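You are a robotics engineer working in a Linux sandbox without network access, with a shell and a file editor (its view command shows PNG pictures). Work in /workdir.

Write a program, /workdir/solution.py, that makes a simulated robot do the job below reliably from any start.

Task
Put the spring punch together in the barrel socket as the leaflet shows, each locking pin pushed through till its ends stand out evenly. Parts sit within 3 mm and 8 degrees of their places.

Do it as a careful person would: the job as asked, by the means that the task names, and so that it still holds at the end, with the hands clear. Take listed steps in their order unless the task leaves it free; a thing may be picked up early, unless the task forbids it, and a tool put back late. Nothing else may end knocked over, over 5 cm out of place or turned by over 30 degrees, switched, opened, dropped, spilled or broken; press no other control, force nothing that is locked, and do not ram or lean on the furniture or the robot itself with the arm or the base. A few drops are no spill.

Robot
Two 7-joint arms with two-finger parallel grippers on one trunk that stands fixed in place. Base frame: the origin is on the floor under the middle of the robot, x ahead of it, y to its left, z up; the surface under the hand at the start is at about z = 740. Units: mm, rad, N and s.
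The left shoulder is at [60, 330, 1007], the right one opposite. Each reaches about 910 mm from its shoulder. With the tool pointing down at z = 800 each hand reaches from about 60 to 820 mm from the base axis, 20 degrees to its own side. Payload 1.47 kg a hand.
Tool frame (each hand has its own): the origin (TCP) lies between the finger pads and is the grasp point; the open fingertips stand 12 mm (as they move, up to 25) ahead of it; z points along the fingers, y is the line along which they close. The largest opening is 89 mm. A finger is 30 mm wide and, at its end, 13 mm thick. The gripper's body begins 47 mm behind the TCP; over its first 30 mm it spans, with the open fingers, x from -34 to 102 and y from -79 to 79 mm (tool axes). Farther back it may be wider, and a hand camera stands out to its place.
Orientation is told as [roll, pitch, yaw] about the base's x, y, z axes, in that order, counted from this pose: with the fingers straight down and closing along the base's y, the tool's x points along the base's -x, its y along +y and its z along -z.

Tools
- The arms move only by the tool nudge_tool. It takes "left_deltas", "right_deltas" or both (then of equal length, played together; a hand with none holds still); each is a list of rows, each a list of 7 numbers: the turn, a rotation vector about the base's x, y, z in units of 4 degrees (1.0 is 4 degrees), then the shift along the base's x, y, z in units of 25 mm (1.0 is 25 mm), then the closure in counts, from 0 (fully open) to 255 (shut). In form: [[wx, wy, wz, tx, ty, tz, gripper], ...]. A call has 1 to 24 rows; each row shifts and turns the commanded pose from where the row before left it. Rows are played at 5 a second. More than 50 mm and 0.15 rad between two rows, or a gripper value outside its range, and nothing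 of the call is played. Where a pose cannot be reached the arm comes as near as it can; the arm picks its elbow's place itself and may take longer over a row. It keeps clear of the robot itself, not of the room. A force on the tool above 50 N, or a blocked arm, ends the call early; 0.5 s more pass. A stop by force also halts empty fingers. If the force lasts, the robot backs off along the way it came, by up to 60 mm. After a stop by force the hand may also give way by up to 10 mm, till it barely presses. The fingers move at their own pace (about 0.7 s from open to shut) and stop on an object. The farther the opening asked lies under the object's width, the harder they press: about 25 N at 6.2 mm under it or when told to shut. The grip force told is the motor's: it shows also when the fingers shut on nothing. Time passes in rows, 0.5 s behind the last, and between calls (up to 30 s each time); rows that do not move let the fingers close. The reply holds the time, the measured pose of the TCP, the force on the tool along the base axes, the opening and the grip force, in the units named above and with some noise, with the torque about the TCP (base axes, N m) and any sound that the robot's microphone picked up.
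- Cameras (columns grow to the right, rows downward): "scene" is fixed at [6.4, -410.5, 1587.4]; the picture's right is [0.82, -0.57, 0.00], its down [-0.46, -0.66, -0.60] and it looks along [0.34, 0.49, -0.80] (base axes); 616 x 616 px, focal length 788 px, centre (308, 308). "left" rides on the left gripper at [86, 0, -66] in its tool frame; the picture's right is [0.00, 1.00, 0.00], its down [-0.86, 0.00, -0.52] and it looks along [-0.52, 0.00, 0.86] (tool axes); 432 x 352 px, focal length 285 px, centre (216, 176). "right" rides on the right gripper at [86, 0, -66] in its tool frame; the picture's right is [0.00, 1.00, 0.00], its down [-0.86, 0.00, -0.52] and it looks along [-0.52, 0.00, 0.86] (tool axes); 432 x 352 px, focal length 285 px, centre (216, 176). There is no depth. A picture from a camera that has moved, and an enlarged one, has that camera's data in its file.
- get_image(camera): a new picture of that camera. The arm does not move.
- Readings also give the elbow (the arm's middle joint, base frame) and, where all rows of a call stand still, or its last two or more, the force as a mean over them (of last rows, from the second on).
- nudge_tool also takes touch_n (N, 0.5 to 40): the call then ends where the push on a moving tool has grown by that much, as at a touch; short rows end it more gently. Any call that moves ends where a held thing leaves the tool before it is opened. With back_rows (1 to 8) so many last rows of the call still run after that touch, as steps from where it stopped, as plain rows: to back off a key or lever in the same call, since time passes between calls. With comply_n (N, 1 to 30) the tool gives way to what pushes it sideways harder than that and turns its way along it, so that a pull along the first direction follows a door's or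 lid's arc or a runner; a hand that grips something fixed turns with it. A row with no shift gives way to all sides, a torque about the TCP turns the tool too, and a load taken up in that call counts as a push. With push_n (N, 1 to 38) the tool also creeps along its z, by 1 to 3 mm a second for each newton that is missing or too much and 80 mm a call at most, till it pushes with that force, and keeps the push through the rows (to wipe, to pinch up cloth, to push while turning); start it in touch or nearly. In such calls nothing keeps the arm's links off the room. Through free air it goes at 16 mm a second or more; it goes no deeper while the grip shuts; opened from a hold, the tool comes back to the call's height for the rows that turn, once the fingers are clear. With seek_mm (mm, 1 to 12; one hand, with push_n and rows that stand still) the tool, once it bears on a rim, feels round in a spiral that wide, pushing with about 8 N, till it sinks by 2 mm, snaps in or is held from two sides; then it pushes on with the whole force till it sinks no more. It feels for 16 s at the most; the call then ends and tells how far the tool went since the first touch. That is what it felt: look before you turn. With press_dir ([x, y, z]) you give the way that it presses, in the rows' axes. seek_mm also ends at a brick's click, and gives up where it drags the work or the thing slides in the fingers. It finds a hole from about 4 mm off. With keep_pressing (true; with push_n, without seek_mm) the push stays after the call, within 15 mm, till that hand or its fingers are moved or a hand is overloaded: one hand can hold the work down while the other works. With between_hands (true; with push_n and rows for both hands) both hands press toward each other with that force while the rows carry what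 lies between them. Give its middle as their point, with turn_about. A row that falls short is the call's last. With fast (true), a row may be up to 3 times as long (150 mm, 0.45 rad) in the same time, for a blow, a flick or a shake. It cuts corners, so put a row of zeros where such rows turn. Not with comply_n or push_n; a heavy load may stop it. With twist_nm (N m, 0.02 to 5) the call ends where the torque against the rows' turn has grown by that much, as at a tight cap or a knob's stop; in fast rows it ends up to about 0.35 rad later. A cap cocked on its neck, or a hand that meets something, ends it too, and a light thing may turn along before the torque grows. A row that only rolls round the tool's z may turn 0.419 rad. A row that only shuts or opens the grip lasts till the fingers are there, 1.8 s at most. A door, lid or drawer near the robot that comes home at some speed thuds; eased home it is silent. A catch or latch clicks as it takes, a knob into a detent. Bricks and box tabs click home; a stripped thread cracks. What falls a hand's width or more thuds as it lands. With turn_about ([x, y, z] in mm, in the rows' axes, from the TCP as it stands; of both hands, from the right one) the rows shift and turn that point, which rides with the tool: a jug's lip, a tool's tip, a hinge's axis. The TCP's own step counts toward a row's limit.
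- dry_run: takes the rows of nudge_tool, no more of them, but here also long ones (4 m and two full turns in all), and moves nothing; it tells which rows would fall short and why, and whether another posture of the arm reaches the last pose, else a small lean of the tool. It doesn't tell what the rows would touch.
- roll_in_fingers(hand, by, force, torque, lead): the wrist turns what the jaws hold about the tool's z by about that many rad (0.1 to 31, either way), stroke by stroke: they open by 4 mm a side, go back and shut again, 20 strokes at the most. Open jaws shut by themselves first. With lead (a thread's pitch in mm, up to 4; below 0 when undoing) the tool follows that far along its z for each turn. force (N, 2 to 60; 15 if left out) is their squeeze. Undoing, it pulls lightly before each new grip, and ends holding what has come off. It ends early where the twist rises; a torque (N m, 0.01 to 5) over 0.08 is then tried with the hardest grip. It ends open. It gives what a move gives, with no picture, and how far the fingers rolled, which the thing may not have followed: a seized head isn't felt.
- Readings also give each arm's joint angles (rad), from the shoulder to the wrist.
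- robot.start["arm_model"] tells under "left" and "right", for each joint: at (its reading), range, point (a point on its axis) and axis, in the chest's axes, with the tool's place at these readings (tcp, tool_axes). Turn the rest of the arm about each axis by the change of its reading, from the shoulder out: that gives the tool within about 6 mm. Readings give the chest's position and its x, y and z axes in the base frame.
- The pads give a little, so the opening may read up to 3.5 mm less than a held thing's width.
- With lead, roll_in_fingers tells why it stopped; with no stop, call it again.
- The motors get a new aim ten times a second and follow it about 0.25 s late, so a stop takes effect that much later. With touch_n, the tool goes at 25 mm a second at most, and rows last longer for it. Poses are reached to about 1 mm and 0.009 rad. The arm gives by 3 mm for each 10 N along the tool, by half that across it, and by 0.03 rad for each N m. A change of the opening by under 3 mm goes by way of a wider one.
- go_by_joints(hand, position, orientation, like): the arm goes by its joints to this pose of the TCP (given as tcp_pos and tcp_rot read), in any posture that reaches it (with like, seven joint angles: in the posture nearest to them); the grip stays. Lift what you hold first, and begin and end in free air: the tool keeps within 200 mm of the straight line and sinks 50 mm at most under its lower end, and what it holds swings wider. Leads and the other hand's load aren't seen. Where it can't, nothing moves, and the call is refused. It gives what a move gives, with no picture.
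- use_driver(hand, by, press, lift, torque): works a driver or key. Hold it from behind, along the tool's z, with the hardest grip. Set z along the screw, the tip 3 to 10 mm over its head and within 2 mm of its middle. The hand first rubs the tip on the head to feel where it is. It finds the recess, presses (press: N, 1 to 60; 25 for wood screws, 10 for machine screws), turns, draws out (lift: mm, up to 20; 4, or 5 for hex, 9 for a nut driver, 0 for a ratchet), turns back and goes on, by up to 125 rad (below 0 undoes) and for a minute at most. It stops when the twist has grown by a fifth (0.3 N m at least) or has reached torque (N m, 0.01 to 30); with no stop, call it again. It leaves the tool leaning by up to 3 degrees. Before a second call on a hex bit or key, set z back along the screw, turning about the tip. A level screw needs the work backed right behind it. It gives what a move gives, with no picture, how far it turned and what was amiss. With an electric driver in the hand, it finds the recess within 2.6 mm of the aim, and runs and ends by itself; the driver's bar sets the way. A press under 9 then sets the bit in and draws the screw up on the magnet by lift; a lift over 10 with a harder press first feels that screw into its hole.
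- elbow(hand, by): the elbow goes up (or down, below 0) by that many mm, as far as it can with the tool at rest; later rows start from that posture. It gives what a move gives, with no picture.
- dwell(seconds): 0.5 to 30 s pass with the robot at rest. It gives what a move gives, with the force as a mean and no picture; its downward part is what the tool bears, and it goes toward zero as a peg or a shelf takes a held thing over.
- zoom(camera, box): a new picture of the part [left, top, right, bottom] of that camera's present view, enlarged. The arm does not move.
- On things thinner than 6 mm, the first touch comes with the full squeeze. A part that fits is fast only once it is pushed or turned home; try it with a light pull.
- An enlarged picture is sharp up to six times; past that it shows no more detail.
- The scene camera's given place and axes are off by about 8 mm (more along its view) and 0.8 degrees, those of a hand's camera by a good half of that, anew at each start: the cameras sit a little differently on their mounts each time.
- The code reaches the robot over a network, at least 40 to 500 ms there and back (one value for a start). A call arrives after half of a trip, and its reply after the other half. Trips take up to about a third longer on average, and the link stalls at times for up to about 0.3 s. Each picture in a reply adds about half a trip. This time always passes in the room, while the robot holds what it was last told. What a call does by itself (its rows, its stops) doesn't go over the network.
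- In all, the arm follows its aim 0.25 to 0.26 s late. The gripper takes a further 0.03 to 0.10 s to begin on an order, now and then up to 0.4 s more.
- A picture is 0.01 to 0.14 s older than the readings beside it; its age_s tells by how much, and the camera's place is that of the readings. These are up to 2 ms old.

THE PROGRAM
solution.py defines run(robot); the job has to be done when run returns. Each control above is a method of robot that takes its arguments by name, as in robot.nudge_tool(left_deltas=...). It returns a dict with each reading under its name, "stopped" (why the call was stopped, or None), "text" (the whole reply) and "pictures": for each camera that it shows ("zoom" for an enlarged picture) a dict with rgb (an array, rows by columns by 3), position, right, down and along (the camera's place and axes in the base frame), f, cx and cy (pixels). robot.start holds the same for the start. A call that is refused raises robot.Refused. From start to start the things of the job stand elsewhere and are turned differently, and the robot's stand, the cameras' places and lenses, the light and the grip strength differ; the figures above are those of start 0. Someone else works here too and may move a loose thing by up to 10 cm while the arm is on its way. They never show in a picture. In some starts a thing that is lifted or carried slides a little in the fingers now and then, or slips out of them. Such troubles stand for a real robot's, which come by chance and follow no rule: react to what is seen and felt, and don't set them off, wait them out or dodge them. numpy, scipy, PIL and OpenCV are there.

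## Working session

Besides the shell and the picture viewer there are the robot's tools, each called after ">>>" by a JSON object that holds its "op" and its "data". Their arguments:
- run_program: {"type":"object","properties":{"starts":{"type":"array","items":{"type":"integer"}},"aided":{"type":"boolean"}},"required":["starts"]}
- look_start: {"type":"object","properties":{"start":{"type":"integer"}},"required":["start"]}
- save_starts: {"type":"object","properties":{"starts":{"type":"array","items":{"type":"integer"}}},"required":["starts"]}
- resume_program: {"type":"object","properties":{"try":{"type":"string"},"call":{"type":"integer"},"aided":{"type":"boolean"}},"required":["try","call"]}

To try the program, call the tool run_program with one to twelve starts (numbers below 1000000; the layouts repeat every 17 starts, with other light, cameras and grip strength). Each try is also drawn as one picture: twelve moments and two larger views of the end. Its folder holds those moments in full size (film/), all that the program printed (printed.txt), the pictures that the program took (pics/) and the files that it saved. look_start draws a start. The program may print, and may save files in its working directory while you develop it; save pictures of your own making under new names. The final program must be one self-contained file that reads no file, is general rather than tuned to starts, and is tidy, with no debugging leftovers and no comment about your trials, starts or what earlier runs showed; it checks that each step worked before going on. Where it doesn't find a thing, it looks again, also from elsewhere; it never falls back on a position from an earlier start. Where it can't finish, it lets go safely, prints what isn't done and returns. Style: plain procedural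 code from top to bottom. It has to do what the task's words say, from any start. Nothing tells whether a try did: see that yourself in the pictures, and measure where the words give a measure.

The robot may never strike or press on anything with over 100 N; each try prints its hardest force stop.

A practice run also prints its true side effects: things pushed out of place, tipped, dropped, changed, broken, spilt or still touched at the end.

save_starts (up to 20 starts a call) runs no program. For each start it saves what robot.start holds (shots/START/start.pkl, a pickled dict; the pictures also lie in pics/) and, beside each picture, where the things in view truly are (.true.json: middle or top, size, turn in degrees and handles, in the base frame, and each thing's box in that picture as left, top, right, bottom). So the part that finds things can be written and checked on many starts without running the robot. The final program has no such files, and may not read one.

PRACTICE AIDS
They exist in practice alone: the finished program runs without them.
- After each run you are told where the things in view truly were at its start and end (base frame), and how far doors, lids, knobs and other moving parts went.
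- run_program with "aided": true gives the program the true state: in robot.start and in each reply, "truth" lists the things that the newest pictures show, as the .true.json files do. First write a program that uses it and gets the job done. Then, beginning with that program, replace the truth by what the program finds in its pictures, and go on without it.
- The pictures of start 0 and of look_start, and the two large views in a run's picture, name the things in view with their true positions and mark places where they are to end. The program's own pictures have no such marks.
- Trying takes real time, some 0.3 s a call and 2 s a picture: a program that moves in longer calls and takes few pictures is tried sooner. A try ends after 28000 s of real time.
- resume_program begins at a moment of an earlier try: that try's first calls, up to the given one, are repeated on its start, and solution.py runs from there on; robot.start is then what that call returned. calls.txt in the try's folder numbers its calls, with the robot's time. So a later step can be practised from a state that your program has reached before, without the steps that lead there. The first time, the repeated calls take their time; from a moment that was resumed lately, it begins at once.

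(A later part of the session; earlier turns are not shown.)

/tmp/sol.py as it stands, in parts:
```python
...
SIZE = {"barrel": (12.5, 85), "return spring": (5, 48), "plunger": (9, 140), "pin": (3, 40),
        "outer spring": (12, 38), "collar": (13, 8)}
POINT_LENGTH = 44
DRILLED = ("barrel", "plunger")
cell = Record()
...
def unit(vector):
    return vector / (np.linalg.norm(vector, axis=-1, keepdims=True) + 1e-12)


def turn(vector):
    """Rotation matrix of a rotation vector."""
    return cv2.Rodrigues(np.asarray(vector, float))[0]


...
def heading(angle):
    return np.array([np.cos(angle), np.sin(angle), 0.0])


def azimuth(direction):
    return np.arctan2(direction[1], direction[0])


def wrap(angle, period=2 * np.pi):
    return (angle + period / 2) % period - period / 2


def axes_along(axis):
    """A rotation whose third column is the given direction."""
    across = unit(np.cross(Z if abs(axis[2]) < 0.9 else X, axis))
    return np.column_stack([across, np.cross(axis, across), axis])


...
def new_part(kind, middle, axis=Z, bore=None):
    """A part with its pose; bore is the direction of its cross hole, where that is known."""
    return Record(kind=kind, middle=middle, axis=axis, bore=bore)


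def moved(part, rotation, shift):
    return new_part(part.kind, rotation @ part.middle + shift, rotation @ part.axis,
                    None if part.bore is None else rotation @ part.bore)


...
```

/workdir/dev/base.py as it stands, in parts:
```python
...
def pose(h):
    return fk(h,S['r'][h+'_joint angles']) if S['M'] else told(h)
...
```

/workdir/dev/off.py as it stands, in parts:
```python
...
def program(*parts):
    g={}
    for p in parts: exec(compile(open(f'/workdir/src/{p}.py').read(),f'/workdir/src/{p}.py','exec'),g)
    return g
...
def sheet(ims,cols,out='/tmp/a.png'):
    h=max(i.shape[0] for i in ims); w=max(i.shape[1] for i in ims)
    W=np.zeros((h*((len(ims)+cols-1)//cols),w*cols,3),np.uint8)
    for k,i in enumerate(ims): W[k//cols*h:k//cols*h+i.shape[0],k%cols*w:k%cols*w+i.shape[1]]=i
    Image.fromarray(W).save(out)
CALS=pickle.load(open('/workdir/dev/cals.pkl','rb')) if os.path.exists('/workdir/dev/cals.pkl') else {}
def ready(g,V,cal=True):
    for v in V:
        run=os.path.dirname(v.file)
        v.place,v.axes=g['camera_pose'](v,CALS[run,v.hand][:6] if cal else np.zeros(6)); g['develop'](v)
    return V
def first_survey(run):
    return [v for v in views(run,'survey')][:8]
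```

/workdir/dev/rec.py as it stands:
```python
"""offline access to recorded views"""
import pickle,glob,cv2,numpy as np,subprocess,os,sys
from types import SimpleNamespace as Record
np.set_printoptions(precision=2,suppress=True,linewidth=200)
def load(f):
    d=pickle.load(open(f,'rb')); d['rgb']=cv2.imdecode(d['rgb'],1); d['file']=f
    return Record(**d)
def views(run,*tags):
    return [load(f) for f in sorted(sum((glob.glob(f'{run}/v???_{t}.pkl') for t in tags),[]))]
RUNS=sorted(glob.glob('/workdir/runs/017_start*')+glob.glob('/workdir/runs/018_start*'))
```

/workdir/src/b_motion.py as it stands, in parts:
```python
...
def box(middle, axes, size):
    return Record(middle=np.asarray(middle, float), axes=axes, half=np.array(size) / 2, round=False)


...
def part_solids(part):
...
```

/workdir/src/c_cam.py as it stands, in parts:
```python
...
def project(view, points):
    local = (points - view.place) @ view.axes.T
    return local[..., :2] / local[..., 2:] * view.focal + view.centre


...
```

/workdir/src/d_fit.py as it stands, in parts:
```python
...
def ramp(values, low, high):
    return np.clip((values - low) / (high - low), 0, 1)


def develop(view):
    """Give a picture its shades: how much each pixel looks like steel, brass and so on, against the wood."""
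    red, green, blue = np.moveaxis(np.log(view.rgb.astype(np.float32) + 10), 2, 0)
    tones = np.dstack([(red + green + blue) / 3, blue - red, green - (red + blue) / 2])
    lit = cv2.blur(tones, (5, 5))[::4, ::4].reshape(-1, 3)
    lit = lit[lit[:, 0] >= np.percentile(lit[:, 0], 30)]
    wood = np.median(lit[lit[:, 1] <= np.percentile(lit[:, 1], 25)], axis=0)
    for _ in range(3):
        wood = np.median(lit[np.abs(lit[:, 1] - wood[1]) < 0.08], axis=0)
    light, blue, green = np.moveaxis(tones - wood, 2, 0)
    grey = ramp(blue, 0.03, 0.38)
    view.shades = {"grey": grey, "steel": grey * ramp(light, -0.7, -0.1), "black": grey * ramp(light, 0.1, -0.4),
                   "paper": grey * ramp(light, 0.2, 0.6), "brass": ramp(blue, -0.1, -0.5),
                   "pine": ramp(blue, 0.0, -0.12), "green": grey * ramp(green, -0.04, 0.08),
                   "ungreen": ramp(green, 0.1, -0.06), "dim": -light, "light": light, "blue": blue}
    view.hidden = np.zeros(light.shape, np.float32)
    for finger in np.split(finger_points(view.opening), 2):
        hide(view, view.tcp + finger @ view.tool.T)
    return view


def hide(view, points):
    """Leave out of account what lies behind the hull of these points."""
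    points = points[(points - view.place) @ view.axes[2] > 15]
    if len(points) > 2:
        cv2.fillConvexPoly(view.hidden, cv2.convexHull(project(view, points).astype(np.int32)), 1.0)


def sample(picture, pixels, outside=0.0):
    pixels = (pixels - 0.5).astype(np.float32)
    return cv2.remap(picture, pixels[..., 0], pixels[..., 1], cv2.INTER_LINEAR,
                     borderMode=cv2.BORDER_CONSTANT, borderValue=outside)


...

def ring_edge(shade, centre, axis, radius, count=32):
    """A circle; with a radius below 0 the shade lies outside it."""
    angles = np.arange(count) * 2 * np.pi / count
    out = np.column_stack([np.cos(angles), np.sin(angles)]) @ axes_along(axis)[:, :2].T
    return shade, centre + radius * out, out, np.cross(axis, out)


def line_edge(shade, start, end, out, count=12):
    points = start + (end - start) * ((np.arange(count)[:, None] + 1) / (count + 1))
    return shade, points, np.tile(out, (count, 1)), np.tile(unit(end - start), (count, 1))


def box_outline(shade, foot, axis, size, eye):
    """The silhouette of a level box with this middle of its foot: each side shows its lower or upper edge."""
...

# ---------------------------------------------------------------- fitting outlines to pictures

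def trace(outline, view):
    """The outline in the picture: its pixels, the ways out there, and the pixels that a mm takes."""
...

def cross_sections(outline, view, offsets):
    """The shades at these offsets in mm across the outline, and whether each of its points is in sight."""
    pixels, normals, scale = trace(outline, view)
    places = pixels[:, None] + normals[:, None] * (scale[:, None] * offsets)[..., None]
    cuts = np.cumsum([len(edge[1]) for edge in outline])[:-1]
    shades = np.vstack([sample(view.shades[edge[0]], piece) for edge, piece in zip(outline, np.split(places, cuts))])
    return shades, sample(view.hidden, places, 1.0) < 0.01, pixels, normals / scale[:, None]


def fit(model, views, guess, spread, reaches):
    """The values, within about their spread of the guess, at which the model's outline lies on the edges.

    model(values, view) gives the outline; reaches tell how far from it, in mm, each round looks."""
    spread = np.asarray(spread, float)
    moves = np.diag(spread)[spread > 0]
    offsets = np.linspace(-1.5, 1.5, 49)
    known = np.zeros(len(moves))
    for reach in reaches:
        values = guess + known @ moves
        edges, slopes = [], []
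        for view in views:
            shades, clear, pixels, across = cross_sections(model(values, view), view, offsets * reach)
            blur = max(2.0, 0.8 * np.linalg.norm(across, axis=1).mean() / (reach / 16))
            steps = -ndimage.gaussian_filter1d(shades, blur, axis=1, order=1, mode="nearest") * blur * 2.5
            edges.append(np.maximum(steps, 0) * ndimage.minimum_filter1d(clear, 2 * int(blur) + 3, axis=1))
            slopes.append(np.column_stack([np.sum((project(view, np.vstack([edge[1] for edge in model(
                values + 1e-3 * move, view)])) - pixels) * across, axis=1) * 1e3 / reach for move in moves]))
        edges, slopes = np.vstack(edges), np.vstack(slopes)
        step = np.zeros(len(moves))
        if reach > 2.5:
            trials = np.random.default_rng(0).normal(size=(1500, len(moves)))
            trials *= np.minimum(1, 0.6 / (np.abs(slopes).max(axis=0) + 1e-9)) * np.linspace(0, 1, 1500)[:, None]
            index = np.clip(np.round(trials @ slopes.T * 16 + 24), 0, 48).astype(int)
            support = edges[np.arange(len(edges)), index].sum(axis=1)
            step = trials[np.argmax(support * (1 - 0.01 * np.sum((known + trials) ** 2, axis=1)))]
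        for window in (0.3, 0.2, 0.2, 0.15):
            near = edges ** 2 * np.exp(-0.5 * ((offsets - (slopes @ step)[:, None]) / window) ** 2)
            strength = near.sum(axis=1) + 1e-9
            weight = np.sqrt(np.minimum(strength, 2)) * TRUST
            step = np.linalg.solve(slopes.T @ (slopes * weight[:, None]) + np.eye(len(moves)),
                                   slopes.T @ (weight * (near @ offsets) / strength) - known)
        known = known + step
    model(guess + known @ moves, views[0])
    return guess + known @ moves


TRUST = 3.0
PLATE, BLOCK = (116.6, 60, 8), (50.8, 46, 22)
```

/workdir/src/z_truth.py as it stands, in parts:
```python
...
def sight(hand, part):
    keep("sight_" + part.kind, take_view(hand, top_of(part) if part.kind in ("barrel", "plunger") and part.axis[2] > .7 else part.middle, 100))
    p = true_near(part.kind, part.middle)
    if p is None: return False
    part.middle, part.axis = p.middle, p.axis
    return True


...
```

View /tmp/a.png

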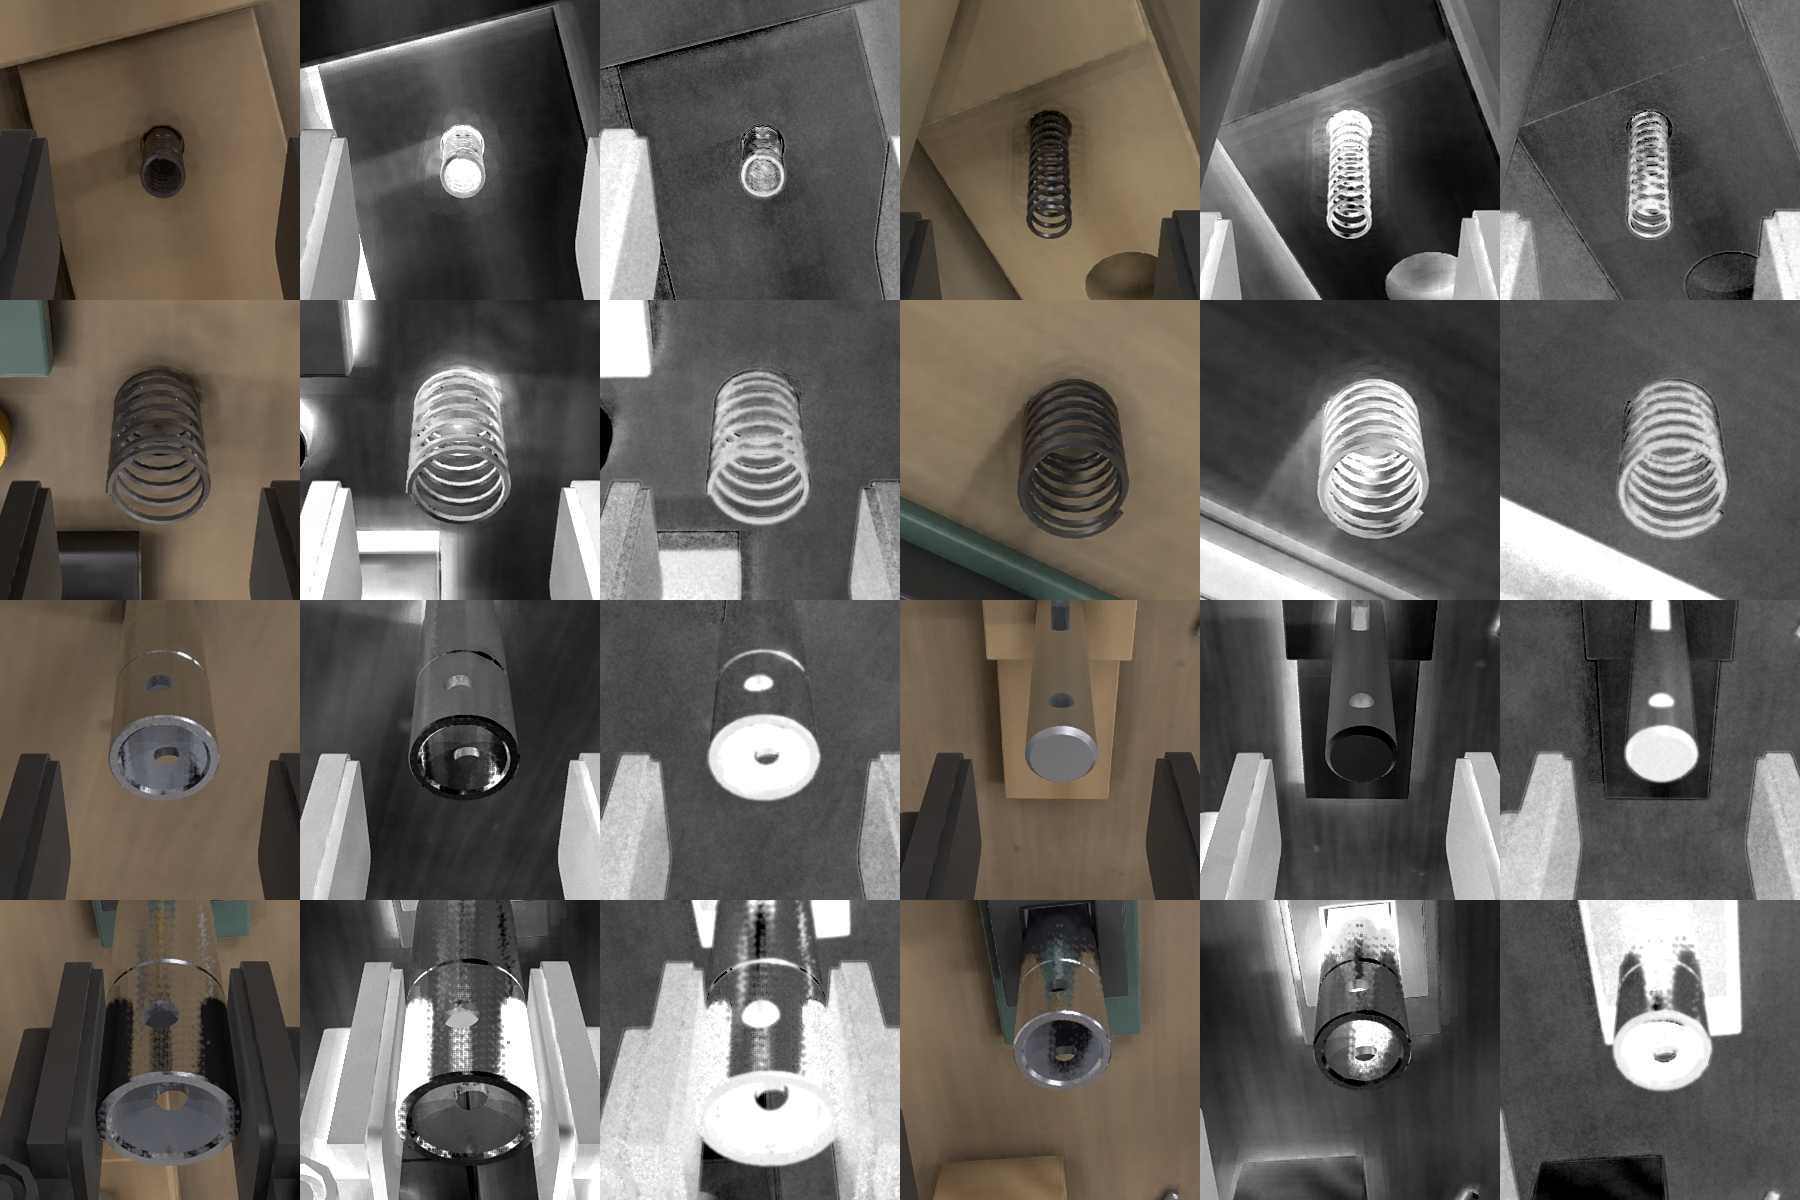

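```bash
cd /workdir; python3 - <<'EOF'
s=open('src/d_fit.py').read()
a=s.index('    grey = ramp(blue'); b=s.index('    view.hidden =')
s=s[:a]+'''    grey, green = ramp(blue, 0.03, 0.38), ramp(green, -0.03, 0.05)
    view.shades = {"grey": grey, "steel": grey * (1 - green) * ramp(light, -0.7, 0.0), "green": grey * green,
                   "black": grey * (1 - green) * ramp(light, 0.2, -0.3), "ungreen": 1 - green,
                   "coil": ramp(blue, 0.0, 0.22) * (1 - green) * ramp(light, 0.5, -0.3),
                   "paper": grey * ramp(light, 0.2, 0.6), "brass": ramp(blue, -0.15, -0.45),
                   "pine": ramp(blue, 0.0, -0.12), "dim": -light, "light": light, "blue": blue}
'''+s[b:]
s=s.replace('''def ring_edge(shade, centre, axis, radius, count=32):
    """A circle; with a radius below 0 the shade lies outside it."""
    angles = np.arange(count) * 2 * np.pi / count
    out = np.column_stack([np.cos(angles), np.sin(angles)]) @ axes_along(axis)[:, :2].T
    return shade, centre + radius * out, out, np.cross(axis, out)
''','''def arc_edge(shade, centre, axis, toward, radius, span=np.pi):
    """An arc round the axis that reaches by span to both sides of the way toward."""
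    angles = np.linspace(-span, span, int(span * 8) + 1)[:-1, None] + 1 / 8
    across = unit(np.cross(axis, toward))
    out = np.cos(angles) * np.cross(across, axis) + np.sin(angles) * across
    return shade, centre + radius * out, out, np.cross(axis, out)
''')
s=s.replace('''# ---------------------------------------------------------------- fitting outlines''','''def rest_outline(foot, axis, eye):
    return box_outline("black", foot, axis, REST, eye)


def stand_outline(foot, axis, eye):
    return (box_outline("pine", foot, axis, STAND, eye)
            + [arc_edge("dim", foot - 55 * axis + STAND[2] * Z, Z, X, 13)])


def leaflet_outline(foot, axis, eye):
    corners = foot - axis * LEAFLET[0] / 2, foot + axis * LEAFLET[0] / 2
    up = LEAFLET[1] * np.cross(Z, axis) + LEAFLET[2] * Z
    return [line_edge("paper", *corners, -up), line_edge("paper", corners[0], corners[0] + up / 2, -axis),
            line_edge("paper", corners[1], corners[1] + up / 2, axis)]


def rod_outline(shade, start, end, radius, eye, polished):
    """The flanks and the two ends of a rod; a polished one that lies shows grey only where it mirrors the room."""
    axis = unit(end - start)
    facing = unit(np.cross(np.cross(axis, eye - start), axis))
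    span = 0.95 if polished else np.pi / 2
    across = np.cross(axis, unit(facing + polished * Z))
    lit = np.cross(across, axis)
    edges = [line_edge(shade, start + radius * way, end + radius * way, side * across)
             for side in (1, -1) for way in [np.cos(span) * lit + side * np.sin(span) * across]]
    for tip, out in ((start, -axis), (end, axis)):
        shown = (eye - tip) @ out > 0
        shade, points, _, along = arc_edge(shade, tip, axis, -lit if shown else lit, radius, min(span, 1.2))
        edges.append((shade, points, np.tile(out, (len(points), 1)), along))
    return edges


def hole_edge(part, eye):
    """The mouth of the cross hole on the side of the camera."""
    radius, bore = SIZE[part.kind][0], part.bore * np.sign(part.bore @ (eye - part.middle))
    shade, rim, out, along = arc_edge("grey", top_of(part) - HOLE_DEPTH[part.kind] * part.axis, bore, part.axis, 3.5)
    sideways = (rim - part.middle) @ np.cross(part.axis, bore)
    return shade, rim + np.sqrt(radius ** 2 - sideways[:, None] ** 2) * bore, out, along


def part_outline(part, eye, upright):
    """What shows of a part; the flanks of a polished one that stands mirror the wood, and don't."""
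    (radius, length), shade, top = SIZE[part.kind], SHADE[part.kind], top_of(part)
    if part.kind in DRILLED and upright:
        return ([arc_edge("grey", top - CHAMFER[part.kind] * part.axis, part.axis, X, radius)]
                + ([] if part.bore is None else [hole_edge(part, eye)]))
    if part.kind == "plunger":
        neck = top - (length - POINT_LENGTH) * part.axis
        return (rod_outline(shade, top, neck, radius, eye, True)[:3]
                + rod_outline(shade, neck, neck - (POINT_LENGTH - 8) * part.axis, 3, eye, True)[:2])
    ends = part.axis * (length / 2 - CHAMFER[part.kind])
    return rod_outline(shade, part.middle - ends, part.middle + ends, radius, eye, shade == "steel")


# ---------------------------------------------------------------- fitting outlines''')
a=s.index('def cross_sections'); b=s.index('def fit(')
s=s[:a]+'''def edge_strengths(outline, view, reach):
    """How much the shade falls at each of the OFFSETS times reach across the outline, and what is in sight."""
    pixels, normals, scale = trace(outline, view)
    places = pixels[:, None] + normals[:, None] * (scale[:, None] * OFFSETS * reach)[..., None]
    cuts = np.cumsum([len(edge[1]) for edge in outline])[:-1]
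    shades = np.vstack([sample(view.shades[edge[0]], piece) for edge, piece in zip(outline, np.split(places, cuts))])
    blur = max(2.0, 12.8 / (scale.mean() * reach))
    falls = -ndimage.gaussian_filter1d(shades, blur, axis=1, order=1, mode="nearest") * blur * 2.5
    clear = ndimage.minimum_filter1d(sample(view.hidden, places, 1.0) < 0.01, 2 * int(blur) + 3, axis=1)
    return np.maximum(falls, 0) * clear, clear, pixels, normals / scale[:, None]


def support(outline_for, views, slack=1.5):
    """How well the pictures bear out the weaker half of an outline, from 0 to about 1."""
    total = seen = 0
    for view in views:
        falls, clear = edge_strengths(outline_for(view), view, 3 * slack)[:2]
        total, seen = total + falls[:, 19:30].max(axis=1) * clear[:, 24], seen + clear[:, 24]
    strengths = np.sort((total / np.maximum(seen, 1))[seen > 0])
    return strengths[:len(strengths) // 2].mean() if len(strengths) > 0.3 * len(seen) else 0.0


'''+s[b:]
s=s.replace('''    offsets = np.linspace(-1.5, 1.5, 49)
''','').replace('''            shades, clear, pixels, across = cross_sections(model(values, view), view, offsets * reach)
            blur = max(2.0, 0.8 * np.linalg.norm(across, axis=1).mean() / (reach / 16))
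            steps = -ndimage.gaussian_filter1d(shades, blur, axis=1, order=1, mode="nearest") * blur * 2.5
            edges.append(np.maximum(steps, 0) * ndimage.minimum_filter1d(clear, 2 * int(blur) + 3, axis=1))
''','''            falls, _, pixels, across = edge_strengths(model(values, view), view, reach)
            edges.append(falls)
''').replace('(offsets - ','(OFFSETS - ').replace('near @ offsets','near @ OFFSETS').replace('''            support = edges[np.arange(len(edges)), index].sum(axis=1)
            step = trials[np.argmax(support *''','''            votes = edges[np.arange(len(edges)), index].sum(axis=1)
            step = trials[np.argmax(votes *''')
s=s[:s.index('TRUST = 3.0')]+'''def refit(part, views, shift, twist, reaches):
    """The part, shifted and turned by about so much along and round the base's axes to suit the pictures."""
    def posed(values):
        rotation = turn(values[3:])
        return moved(part, rotation, part.middle + values[:3] - rotation @ part.middle)
    return posed(fit(lambda values, view: part_outline(posed(values), view.place, stands(part)), views,
                     np.zeros(6), [*shift, *twist], reaches))


def seen(part, views, slack=1.5):
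    """How well the pictures show the part in this pose."""
    bare = new_part(part.kind, part.middle, part.axis)
    return support(lambda view: part_outline(bare, view.place, stands(part)), views, slack)


TRUST = 3.0
OFFSETS = np.linspace(-1.5, 1.5, 49)
PLATE, BLOCK, REST, STAND, LEAFLET = (116, 60, 8), (50, 46, 22), (84, 64, 8), (176, 64, 20), (420, 134, 265)
SHADE = {"barrel": "steel", "return spring": "coil", "plunger": "steel", "pin": "steel", "outer spring": "coil",
         "collar": "brass"}
CHAMFER = {"barrel": 0.8, "return spring": 1.0, "plunger": 1.7, "pin": 0.6, "outer spring": 1.5, "collar": 0.5}
HOLE_DEPTH = {"barrel": 13.0, "plunger": 12.0}


def stands(part):
    return abs(part.axis[2]) > 0.7


def top_of(part):
    return part.middle + part.axis * SIZE[part.kind][1] / 2
'''
open('src/d_fit.py','w').write(s)
EOF
cat > src/d_stock.py <<'EOF'


# ---------------------------------------------------------------- taking stock of the bench

PLAN_CORNER, PLAN_SIZE = np.array([150.0, -520.0]), (660, 1040)


def plan(views, shade, level):
    """How much of a shade the pictures agree on at each mm of a level plane; rows run along x."""
    total = np.zeros((*PLAN_SIZE, 2), np.float32)
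    for view in views:
        lens = np.array([[view.focal, 0, view.centre[0] - 0.5], [0, view.focal, view.centre[1] - 0.5], [0, 0, 1]])
        onto = lens @ view.axes @ np.column_stack([Y, X, [*PLAN_CORNER, cell.bench + level] - view.place])
        shown = 1 - view.hidden
        total += cv2.warpPerspective(np.dstack([view.shades[shade] * shown, shown]), onto, PLAN_SIZE[::-1],
                                     flags=cv2.INTER_LINEAR | cv2.WARP_INVERSE_MAP)
    return total[..., 0] / (total[..., 1] + 0.3)


def stencil(length, width, bearing):
    """Weights that compare a rectangle, or a disc where the length is 0, with a band round it."""
    band = min(3 + width / 4, 12)
    half = int(np.hypot(length, width) / 2 + band) + 1
    x, y = np.mgrid[-half:half + 1, -half:half + 1]
    along, across = x * np.cos(bearing) + y * np.sin(bearing), y * np.cos(bearing) - x * np.sin(bearing)
    beyond = np.maximum(abs(along) - length / 2, abs(across) - width / 2) if length else np.hypot(x, y) - width / 2
    inside, outside = beyond < 0, (beyond > 1) & (beyond < band)
    return (inside / inside.sum() - outside / outside.sum()).astype(np.float32)


def likely_places(views, shade, level, length, width, count):
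    """The places at this level, with their bearings, that look most like such a shape."""
    picture = plan(views, shade, level)
    bearings = np.linspace(0, np.pi, int(np.clip(4 * length / width, 18, 45)) if length else 1, endpoint=False)
    scores = np.array([cv2.filter2D(picture, -1, stencil(length, width, bearing), borderType=cv2.BORDER_CONSTANT)
                       for bearing in bearings])
    best = scores.max(axis=0)
    peaks = np.argwhere((best == ndimage.maximum_filter(best, int(width) + 8)) & (best > 0.06))
    peaks = peaks[np.argsort(-best[tuple(peaks.T)])[:count]]
    return [(np.array([*(PLAN_CORNER + peak), cell.bench + level]), bearings[scores[:, peak[0], peak[1]].argmax()])
            for peak in peaks]


def find_fixture(views, outline, shade, level, length, width):
    """The middle of a fixture's foot and its long axis, or None."""
    def model(values, view):
        return outline(values[:3], heading(values[3]), view.place)
    fits = [fit(model, views, np.array([*place[:2], cell.bench, bearing + flip]), (length / 20, length / 20, 0, 0.06),
                (length / 12, 8, 4))
            for place, bearing in likely_places(views, shade, level, length, width, 3) for flip in (0, np.pi)]
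    scores = [support(lambda view: model(values, view), views, 4) for values in fits]
    cell.note = np.sort(scores)[::-1]
    if max(scores, default=0) > 0.1:
        values = fits[np.argmax(scores)]
        return values[:3], heading(values[3])
    return None


def block_on(foot, axis, size):
    return box(foot + size[2] / 2 * Z, np.column_stack([axis, np.cross(Z, axis), Z]), size)


def hide_solids(views, solids):
    for solid in solids:
        rim = np.array([heading(angle) for angle in np.arange(8) * np.pi / 4])
        rim = rim if solid.round else np.sign(rim[1::2].round(3))
        corners = solid.middle + (np.vstack([rim + Z, rim - Z]) * (solid.half + 2)) @ solid.axes.T
        for view in views:
            hide(view, corners)


def find_bench(views):
    """Note the outline of the bench's wooden top, and hide what lies beyond it."""
    for view in views:
        view.shades["wood"] = 1 - view.shades["grey"]
    labels = ndimage.label(ndimage.binary_opening(plan(views, "wood", 0) > 0.6, iterations=5))[0]
    top = np.argwhere(labels == np.bincount(labels.ravel())[1:].argmax() + 1)
    cell.outline = (cv2.convexHull(top.astype(np.int32))[:, 0] + PLAN_CORNER).astype(np.float32)
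    for view in views:
        corners = project(view, np.insert(cell.outline, 2, cell.bench, axis=1)).astype(np.int32)
        view.hidden = np.maximum(view.hidden, cv2.fillConvexPoly(np.ones_like(view.hidden), corners, 0.0))


def find_fixtures(views):
    """Note where the leaflet, the pin rest and the plunger's stand are."""
    found = find_fixture(views, leaflet_outline, "paper", 5, LEAFLET[0], 30)
    if found:
        foot, axis = found
        up = LEAFLET[1] * np.cross(Z, axis) + LEAFLET[2] * Z
        axes = np.column_stack([axis, np.cross(unit(up), axis), unit(up)])
        cell.fixtures["leaflet"] = [box(foot + up / 2 + 40 * axes[:, 1], axes, (LEAFLET[0] + 10, 84, np.linalg.norm(up) + 10))]
        hide_solids(views, cell.fixtures["leaflet"])
    found = find_fixture(views, rest_outline, "black", REST[2], *REST[:2])
    if found:
        cell.fixtures["rest"] = [block_on(*found, REST), block_on(*found, (72, 18, 24))]
    found = find_fixture(views, stand_outline, "pine", STAND[2], *STAND[:2])
    if found:
        foot, axis = found
        cell.fixtures["stand"] = [block_on(foot, axis, STAND), block_on(foot + 60 * axis, axis, (56, 64, 50))]


def likely_poses(views, kind, ground):
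    """Poses in which a part of this kind may stand or lie on something so high."""
    radius, length = SIZE[kind]
    if kind != "pin":
        foot = ground + IN_STAND.get(kind, 0)
        level = length if kind in (*DRILLED, "collar") else 0.7 * length
        shade = "grey" if kind in DRILLED else SHADE[kind]
        for place, _ in likely_places(views, shade, foot + level, 0, 2 * radius, 8):
            yield new_part(kind, place + (length / 2 - level) * Z)
    point = POINT_LENGTH * (kind == "plunger")
    for place, bearing in likely_places(views, SHADE[kind], ground + radius, length - point, 1.7 * radius, 8):
        for axis in [heading(bearing), -heading(bearing)][:2 if point else 1]:
            yield new_part(kind, place - point / 2 * axis, axis)


def find_part(views, kind):
    """The part of this kind that the pictures show best, or None."""
    best, most = None, 0.1
    cell.note = []
    for ground in (0, PLATE[2], STAND[2]):
        for part in sorted(likely_poses(views, kind, ground), key=lambda part: -seen(part, views, 4))[:3]:
            tilt = 0.0 if kind in DRILLED and stands(part) else 0.1
            part = refit(part, views, (3, 3, 3), (tilt, tilt, 0.1), (6, 4, 2.5))
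            score = seen(part, views)
            cell.note.append(score)
            if score > most:
                best, most = part, score
        if most > 0.25:
            break
    return best


IN_STAND = {"plunger": 6, "return spring": 4}
EOF
cat > /tmp/t8.py <<'EOF'
from off import *
import time
g=program('a_head','b_motion','c_cam','d_fit','d_stock'); globals().update({k:v for k,v in g.items() if k[0]!='_'})
NAMES = {"drilled barrel": "barrel", "return spring": "return spring", "pointed plunger": "plunger","locking pin": "pin", "outer spring": "outer spring", "brass collar": "collar"}
cell.bench=740.
for run in [RUNS[int(i)] for i in sys.argv[1:]] or RUNS:
    t0=time.time()
    V=ready(g,first_survey(run),cal=False); tr={}
    for v in V:
        for t in v.truth: tr[t['name'],tuple(t['centre'])]=t
    T=lambda n:[t for t in tr.values() if t['name']==n and abs(t['centre'][1])<480][0]
    find_bench(V); o=run[-8:]+' x>%d'%cell.outline[:,0].min()
    for name,args in (('leaflet',(leaflet_outline,'paper',5,420,30)),('socket',(socket_outline,'green',8,116,60)),('pin rest',(rest_outline,'black',8,84,64)),('plunger stand',(stand_outline,'pine',20,176,64))):
        f=find_fixture(V,*args)
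        if name=='socket': c,yaw=CALS[run,'left'][6:9],90
        else: c,yaw=np.array(T(name)['centre'],float),T(name)['yaw']
        if name=='leaflet': c=c-96*heading(np.radians(yaw+90))
        if name=='pin rest': yaw+=90
        o+=' | %s '%name[:7]+('NONE' if f is None else '%s %.0f'%((f[0]-c)[:2].round(),wrap(np.degrees(azimuth(f[1]))-yaw,360 if name in('leaflet','plunger stand') else 180)))+str(cell.note[[0,1,2]] if len(cell.note)>2 else cell.note)
    print(o,'%.1fs'%(time.time()-t0))
EOF
./py /tmp/t8.py
```

```text
7_start0 x>191 | leaflet [3. 2.] 0[0.62 0.11 0.05] | socket [2. 4.] -0[0.51 0.51 0.04] | pin res [0. 6.] -0[0.59 0.59 0.04] | plunger [5. 4.] 0[0.42 0.15 0.04] 6.3s
7_start1 x>191 | leaflet [-1.  3.] 0[0.42 0.42 0.07] | socket [-0. -4.] 0[0.47 0.47 0.04] | pin res [-0. -5.] -0[0.66 0.66 0.05] | plunger [ 2. -1.] 3[0.26 0.11 0.05] 5.8s
7_start2 x>187 | leaflet NONE[0.09 0.02 0.01] | socket [-3.  2.] -0[0.37 0.37 0.03] | pin res [-3.  3.] 0[0.46 0.46 0.04] | plunger [9. 1.] 0[0.31 0.09 0.05] 5.6s
7_start3 x>184 | leaflet [-1.  2.] -0[0.64 0.12 0.09] | socket [-4.  0.] 0[0.46 0.46 0.03] | pin res [-4. -1.] 0[0.63 0.63 0.03] | plunger [2. 5.] 2[0.36 0.15 0.03] 5.6s
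7_start5 x>183 | leaflet [1. 1.] 1[0.45 0.11 0.04] | socket [ 2. -2.] -0[0.38 0.38 0.03] | pin res [ 2. -3.] 0[0.51 0.51 0.04] | plunger [-4.  5.] 1[0.35 0.17 0.03] 5.7s
7_start6 x>182 | leaflet [ 2. -0.] 0[0.49 0.22 0.02] | socket [-0.  2.] -0[0.33 0.33 0.04] | pin res [1. 1.] 0[0.47 0.47 0.15] | plunger [ 4. -4.] 6[0.3  0.08 0.02] 5.6s
start106 x>190 | leaflet [ 1. -2.] 0[0.59 0.05 0.03] | socket [-1. -1.] -0[0.54 0.54 0.07] | pin res [-2. -1.] 0[0.61 0.61 0.05] | plunger [ 4. -2.] 2[0.35 0.11 0.05] 5.5s
start108 x>186 | leaflet [-3.  1.] -0[0.37 0.36 0.02] | socket [-2.  2.] -0[0.41 0.41 0.04] | pin res [-1. -7.] -1[0.51 0.51 0.11] | plunger [2. 4.] 2[0.41 0.13 0.04] 5.6s
start109 x>188 | leaflet [-1. -1.] -0[0.66 0.05 0.03] | socket [-1. -2.] -0[0.54 0.54 0.02] | pin res [-1. -3.] 1[0.62 0.62 0.08] | plunger [ 4. -0.] 1[0.42 0.12 0.03] 6.1s
start110 x>185 | leaflet [-1.  3.] 0[0.62 0.21 0.14] | socket [-3.  3.] 2[0.4  0.4  0.02] | pin res [-0.  3.] 1[0.47 0.47 0.07] | plunger [-4.  3.] 2[0.39 0.14 0.02] 5.9s
start111 x>181 | leaflet NONE[0.03 0.02 0.02] | socket [-11.   6.] 0[0.33 0.33 0.05] | pin res [-11.   7.] 0[0.47 0.47 0.07] | plunger [6. 2.] 1[0.28 0.09 0.04] 5.6s
start112 x>189 | leaflet [-5. -7.] 0[0.25 0.24 0.03] | socket [-3. -4.] 0[0.4  0.4  0.04] | pin res [-4. -3.] 0[0.5  0.5  0.07] | plunger [ 2. -5.] -1[0.36 0.14 0.03] 5.8s
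start113 x>193 | leaflet [7. 1.] 2[0.49 0.07 0.04] | socket [3. 5.] 2[0.47 0.47 0.05] | pin res [6. 5.] 1[0.52 0.52 0.07] | plunger [4. 5.] 0[0.4  0.17 0.03] 6.2s
start114 x>184 | leaflet [2. 0.] 1[0.48 0.07 0.03] | socket [ 3. -1.] 0[0.34 0.34 0.04] | pin res [ 3. -0.] -0[0.53 0.53 0.1 ] | plunger [-2.  1.] -1[0.39 0.15 0.03] 6.1s
start115 x>241 | leaflet [7. 7.] 1[0.49 0.03 0.01] | socket [6. 6.] 0[0.37 0.37 0.05] | pin res [-1. -3.] -0[0.46 0.46 0.04] | plunger [9. 2.] 4[0.37 0.15 0.03] 5.5s
start116 x>435 | leaflet [-5. -6.] 4[0.24 0.02 0.  ] | socket [-4. -4.] 1[0.53 0.53] | pin res [-3. -3.] -0[0.6  0.6  0.04] | plunger [-2.  4.] 1[0.31 0.11 0.03] 4.8s
start117 x>192 | leaflet [4. 3.] 1[0.46 0.26 0.11] | socket [ 3. -1.] 1[0.51 0.51 0.03] | pin res [ 4. -0.] 0[0.65 0.65 0.04] | plunger [4. 4.] 1[0.34 0.14 0.03] 6.8s
start118 x>235 | leaflet [-5.  1.] 1[0.33 0.16 0.09] | socket [5. 6.] 0[0.34 0.34 0.03] | pin res [4. 6.] -0[0.52 0.52 0.11] | plunger [-5.  3.] 3[0.39 0.13 0.06] 9.3s
```

```bash
cd /workdir; cat > /tmp/t9.py <<'EOF'
from off import *
g=program('a_head','b_motion','c_cam','d_fit','d_stock'); globals().update({k:v for k,v in g.items() if k[0]!='_'})
cell.bench=740.;ims=[]
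for i in (2,10,11,15,14,17):
    V=ready(g,first_survey(RUNS[i]),cal=False); find_bench(V)
    p=plan(V,'paper',5); w=plan(V,'wood',0)
    im=(np.dstack([p+w*.3,p+w*.2,p]).clip(0,1)*255).astype(np.uint8).copy()
    for pl,b in likely_places(V,'paper',5,420,30,3):
        a=[(pl+s*210*heading(b))[:2]-PLAN_CORNER for s in (1,-1)]
        cv2.line(im,tuple(int(x) for x in a[0][::-1]),tuple(int(x) for x in a[1][::-1]),(255,0,0),2)
    ims.append(cv2.resize(im[::-1,::-1],None,fx=.55,fy=.55,interpolation=cv2.INTER_AREA))
sheet(ims,3)
EOF
./py /tmp/t9.py
```

```text
(no output)
```

View /tmp/a.png

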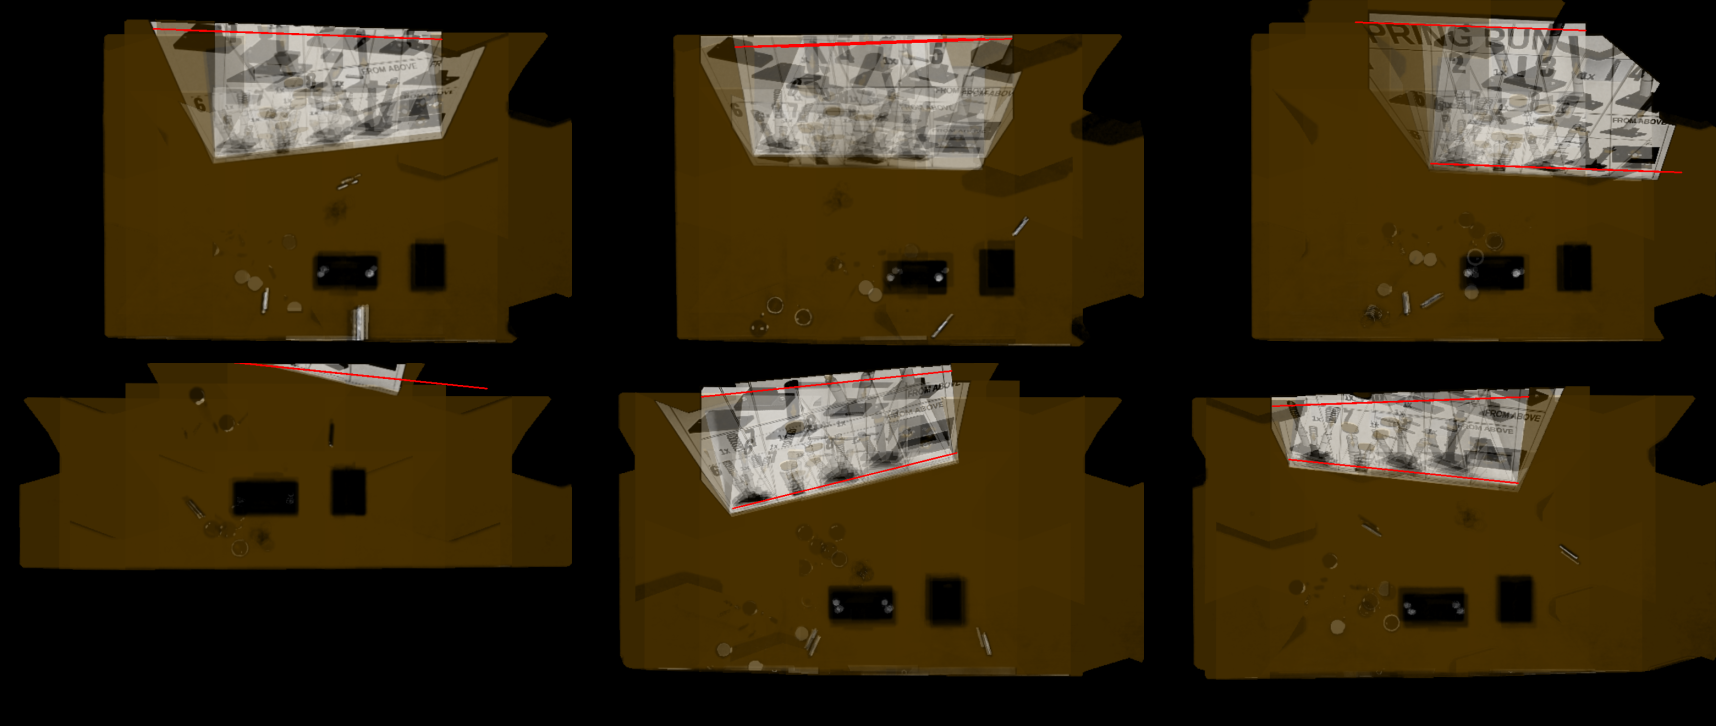

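```bash
cd /workdir; python3 - <<'EOF'
s=open('src/d_fit.py').read()
s=s.replace('"paper": grey * ramp(light, 0.2, 0.6),','"paper": grey * (1 + ramp(light, 0.2, 0.6)) / 2 - 0.5, "wood": 1 - grey,\n                  ')
open('src/d_fit.py','w').write(s)
s=open('src/d_stock.py').read()
s=s.replace('''    for view in views:
        view.shades["wood"] = 1 - view.shades["grey"]
''','').replace('(660, 1040)','(750, 1040)')
open('src/d_stock.py','w').write(s)
EOF
cat >> dev/off.py <<'EOF'
NAMES = {"drilled barrel": "barrel", "return spring": "return spring", "pointed plunger": "plunger","locking pin": "pin", "outer spring": "outer spring", "brass collar": "collar"}
def truths(V):
    tr={}
    for v in V:
        for t in v.truth: tr[t['name'],tuple(t['centre'])]=t
    return list(tr.values())
def versus(part,tr):
    c=[t for t in tr if NAMES.get(t['name'])==part.kind]
    if not c: return np.full(3,np.nan),None
    t=min(c,key=lambda t:np.linalg.norm(part.middle-t['centre']))
    return part.middle-t['centre'],t
EOF
cat > /tmp/t10.py <<'EOF'
from off import *
import time
g=program('a_head','b_motion','c_cam','d_fit','d_stock'); globals().update({k:v for k,v in g.items() if k[0]!='_'})
cell.bench=740.
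for run in [RUNS[int(i)] for i in sys.argv[1:]] or RUNS:
    t0=time.time(); cell.fixtures={}
    V=ready(g,first_survey(run)); tr=truths(V)
    find_bench(V); find_fixtures(V); o=run[-8:]+' %d'%len(cell.fixtures)
    for kind in ('barrel','plunger','collar','outer spring','return spring','pin','pin'):
        p=find_part(V,kind); n=np.sort(cell.note)[::-1]
        if p is None: o+=' | %s NONE %s'%(kind[:3],n[:2]); continue
        hide_solids(V,part_solids(p))
        e,t=versus(p,tr); tilt=np.degrees(np.arccos(abs(p.axis[2])))
        rest=[x for x in n if x<n[0]-.03][:1]
        o+=' | %s %s t%.0f %.2f/%.2f'%(kind[:3],' '.join('%.0f'%x for x in e),tilt,n[0],(rest+[0])[0])
    print(o,'%.0fs'%(time.time()-t0),flush=True)
EOF
(./py /tmp/t10.py 0 1 2 3 4 5 6 7 8 > /tmp/o1 2>&1 &  ./py /tmp/t10.py 9 10 11 12 13 14 15 16 17 > /tmp/o2 2>&1; wait); cat /tmp/o1 /tmp/o2
```

```text
7_start0 3 | bar -1 -1 2 t0 0.63/0.31 | plu -0 -0 2 t0 0.62/0.14 | col 1 1 2 t4 0.53/0.34 | out 0 -2 3 t5 0.40/0.22 | ret -75 -173 2 t89 0.30/0.27 | pin -1 -1 4 t86 0.66/0.62 | pin -1 -0 3 t90 0.62/0.09 26s
7_start1 3 | bar -1 -0 2 t0 0.65/0.16 | plu -1 -0 1 t0 0.56/0.03 | col 2 -0 3 t2 0.52/0.37 | out -1 -1 0 t6 0.43/0.21 | ret -3 -1 1 t8 0.27/0.20 | pin 0 -1 2 t86 0.63/0.58 | pin -0 -0 2 t90 0.58/0.13 22s
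7_start2 3 | bar 7 -0 -1 t90 0.20/0.15 | plu -0 -1 0 t0 0.61/0.15 | col 1 -1 1 t2 0.57/0.34 | out -1 -1 1 t4 0.33/0.18 | ret -87 -202 1 t87 0.24/0.19 | pin -1 -0 0 t84 0.60/0.07 | pin -64 -207 20 t89 0.18/0.15 30s
7_start3 3 | bar 0 0 3 t0 0.62/0.03 | plu -0 -1 3 t0 0.60/0.09 | col 1 -0 4 t7 0.53/0.40 | out 1 -1 3 t4 0.40/0.19 | ret 161 293 -0 t3 0.65/0.19 | pin 0 -2 1 t90 0.63/0.59 | pin -0 -0 0 t87 0.59/0.32 18s
7_start5 3 | bar -1 -1 2 t0 0.66/0.07 | plu -0 -0 1 t0 0.61/0.04 | col 1 2 0 t2 0.58/0.36 | out -1 1 -2 t3 0.41/0.11 | ret 138 256 -1 t2 0.48/0.45 | pin -2 -2 3 t86 0.72/0.56 | pin -2 -0 -0 t87 0.56/0.28 19s
7_start6 3 | bar 1 -0 2 t0 0.55/0.37 | plu -0 -0 3 t0 0.62/0.33 | col 1 0 3 t2 0.48/0.27 | out -1 1 1 t2 0.33/0.13 | ret -162 -363 -15 t89 0.27/0.15 | pin 1 -2 2 t86 0.56/0.46 | pin -1 -1 0 t89 0.46/0.08 18s
start106 3 | bar -1 0 2 t0 0.60/0.25 | plu -1 -0 2 t0 0.56/0.14 | col -2 -2 -0 t2 0.54/0.37 | out -1 2 1 t4 0.33/0.19 | ret 18 -157 2 t89 0.26/0.18 | pin -2 -0 0 t85 0.65/0.15 | pin -3 -0 1 t85 0.65/0.15 20s
start108 3 | bar -1 1 2 t0 0.66/0.36 | plu -1 0 2 t0 0.62/0.32 | col -2 1 2 t5 0.53/0.37 | out -2 0 3 t4 0.42/0.23 | ret -38 -244 0 t89 0.23/0.20 | pin -2 -1 -0 t88 0.55/0.49 | pin -4 1 -0 t86 0.49/0.12 24s
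start109 3 | bar 0 -2 1 t0 0.55/0.17 | plu -1 -1 2 t0 0.64/0.42 | col -0 -0 0 t2 0.59/0.29 | out 0 -4 3 t1 0.35/0.18 | ret -66 -226 2 t90 0.28/0.18 | pin -0 -2 2 t89 0.67/0.57 | pin -0 -1 2 t88 0.57/0.18 25s
start110 3 | bar 0 1 4 t0 0.61/0.11 | plu 1 -0 3 t0 0.65/0.02 | col 1 -1 4 t1 0.53/0.27 | out -0 -3 4 t5 0.38/0.18 | ret -63 -221 -2 t87 0.23/0.14 | pin -1 -1 2 t89 0.52/0.05 | pin -1 -1 -2 t90 0.51/0.07 25s
start111 3 | bar 2 -2 5 t0 0.62/0.30 | plu 1 -1 4 t0 0.49/0.02 | col 3 -2 6 t2 0.51/0.43 | out 1 -1 4 t5 0.33/0.13 | ret 1 -2 9 t7 0.22/0.18 | pin -0 0 3 t90 0.67/0.49 | pin 0 0 7 t86 0.49/0.09 25s
start112 3 | bar -0 -1 1 t0 0.51/0.08 | plu -1 -1 2 t0 0.62/0.39 | col -0 -0 1 t0 0.51/0.30 | out -1 -1 1 t1 0.31/0.17 | ret -0 -1 10 t11 0.24/0.17 | pin -2 -0 2 t89 0.65/0.60 | pin -2 -1 1 t86 0.60/0.06 25s
start113 3 | bar -1 0 1 t0 0.45/0.12 | plu -0 -0 2 t0 0.56/0.07 | col -1 -0 5 t3 0.53/0.33 | out -1 -0 0 t2 0.34/0.20 | ret -105 -183 5 t88 0.28/0.24 | pin -2 -1 2 t90 0.67/0.64 | pin -1 -1 4 t89 0.64/0.11 21s
start114 3 | bar -0 0 3 t0 0.62/0.15 | plu 0 1 2 t0 0.66/0.35 | col 0 0 3 t5 0.54/0.41 | out -2 1 -1 t2 0.38/0.18 | ret -92 -134 2 t89 0.28/0.21 | pin -1 -0 1 t87 0.62/0.57 | pin -1 -0 2 t89 0.57/0.43 22s
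start115 3 | bar -1 -0 1 t0 0.64/0.31 | plu -1 0 0 t0 0.56/0.05 | col 0 0 -2 t5 0.55/0.23 | out -2 -1 1 t3 0.39/0.19 | ret -119 -208 9 t9 0.33/0.22 | pin -2 -1 -0 t84 0.59/0.50 | pin -0 -2 3 t88 0.50/0.29 18s
start116 3 | bar 1 1 3 t0 0.49/0.32 | plu 0 -0 2 t0 0.61/0.13 | col 1 2 0 t3 0.62/0.47 | out 1 3 -0 t5 0.29/0.14 | ret -104 -156 -2 t90 0.25/0.17 | pin 1 1 0 t90 0.51/0.46 | pin -0 1 1 t90 0.46/0.07 20s
start117 3 | bar -1 -0 1 t0 0.64/0.06 | plu -0 -1 1 t0 0.68/0.02 | col 0 -1 3 t2 0.64/0.40 | out 1 -2 2 t7 0.40/0.23 | ret 147 241 8 t4 0.58/0.24 | pin 1 -1 3 t87 0.62/0.53 | pin -1 -1 -0 t85 0.53/0.12 22s
start118 3 | bar -1 0 4 t0 0.64/0.17 | plu -1 1 -0 t0 0.57/0.07 | col -1 3 -0 t2 0.53/0.31 | out 1 -1 0 t5 0.36/0.17 | ret -32 -211 1 t88 0.28/0.18 | pin -1 -2 0 t89 0.60/0.52 | pin -1 0 1 t87 0.52/0.13 23s
```

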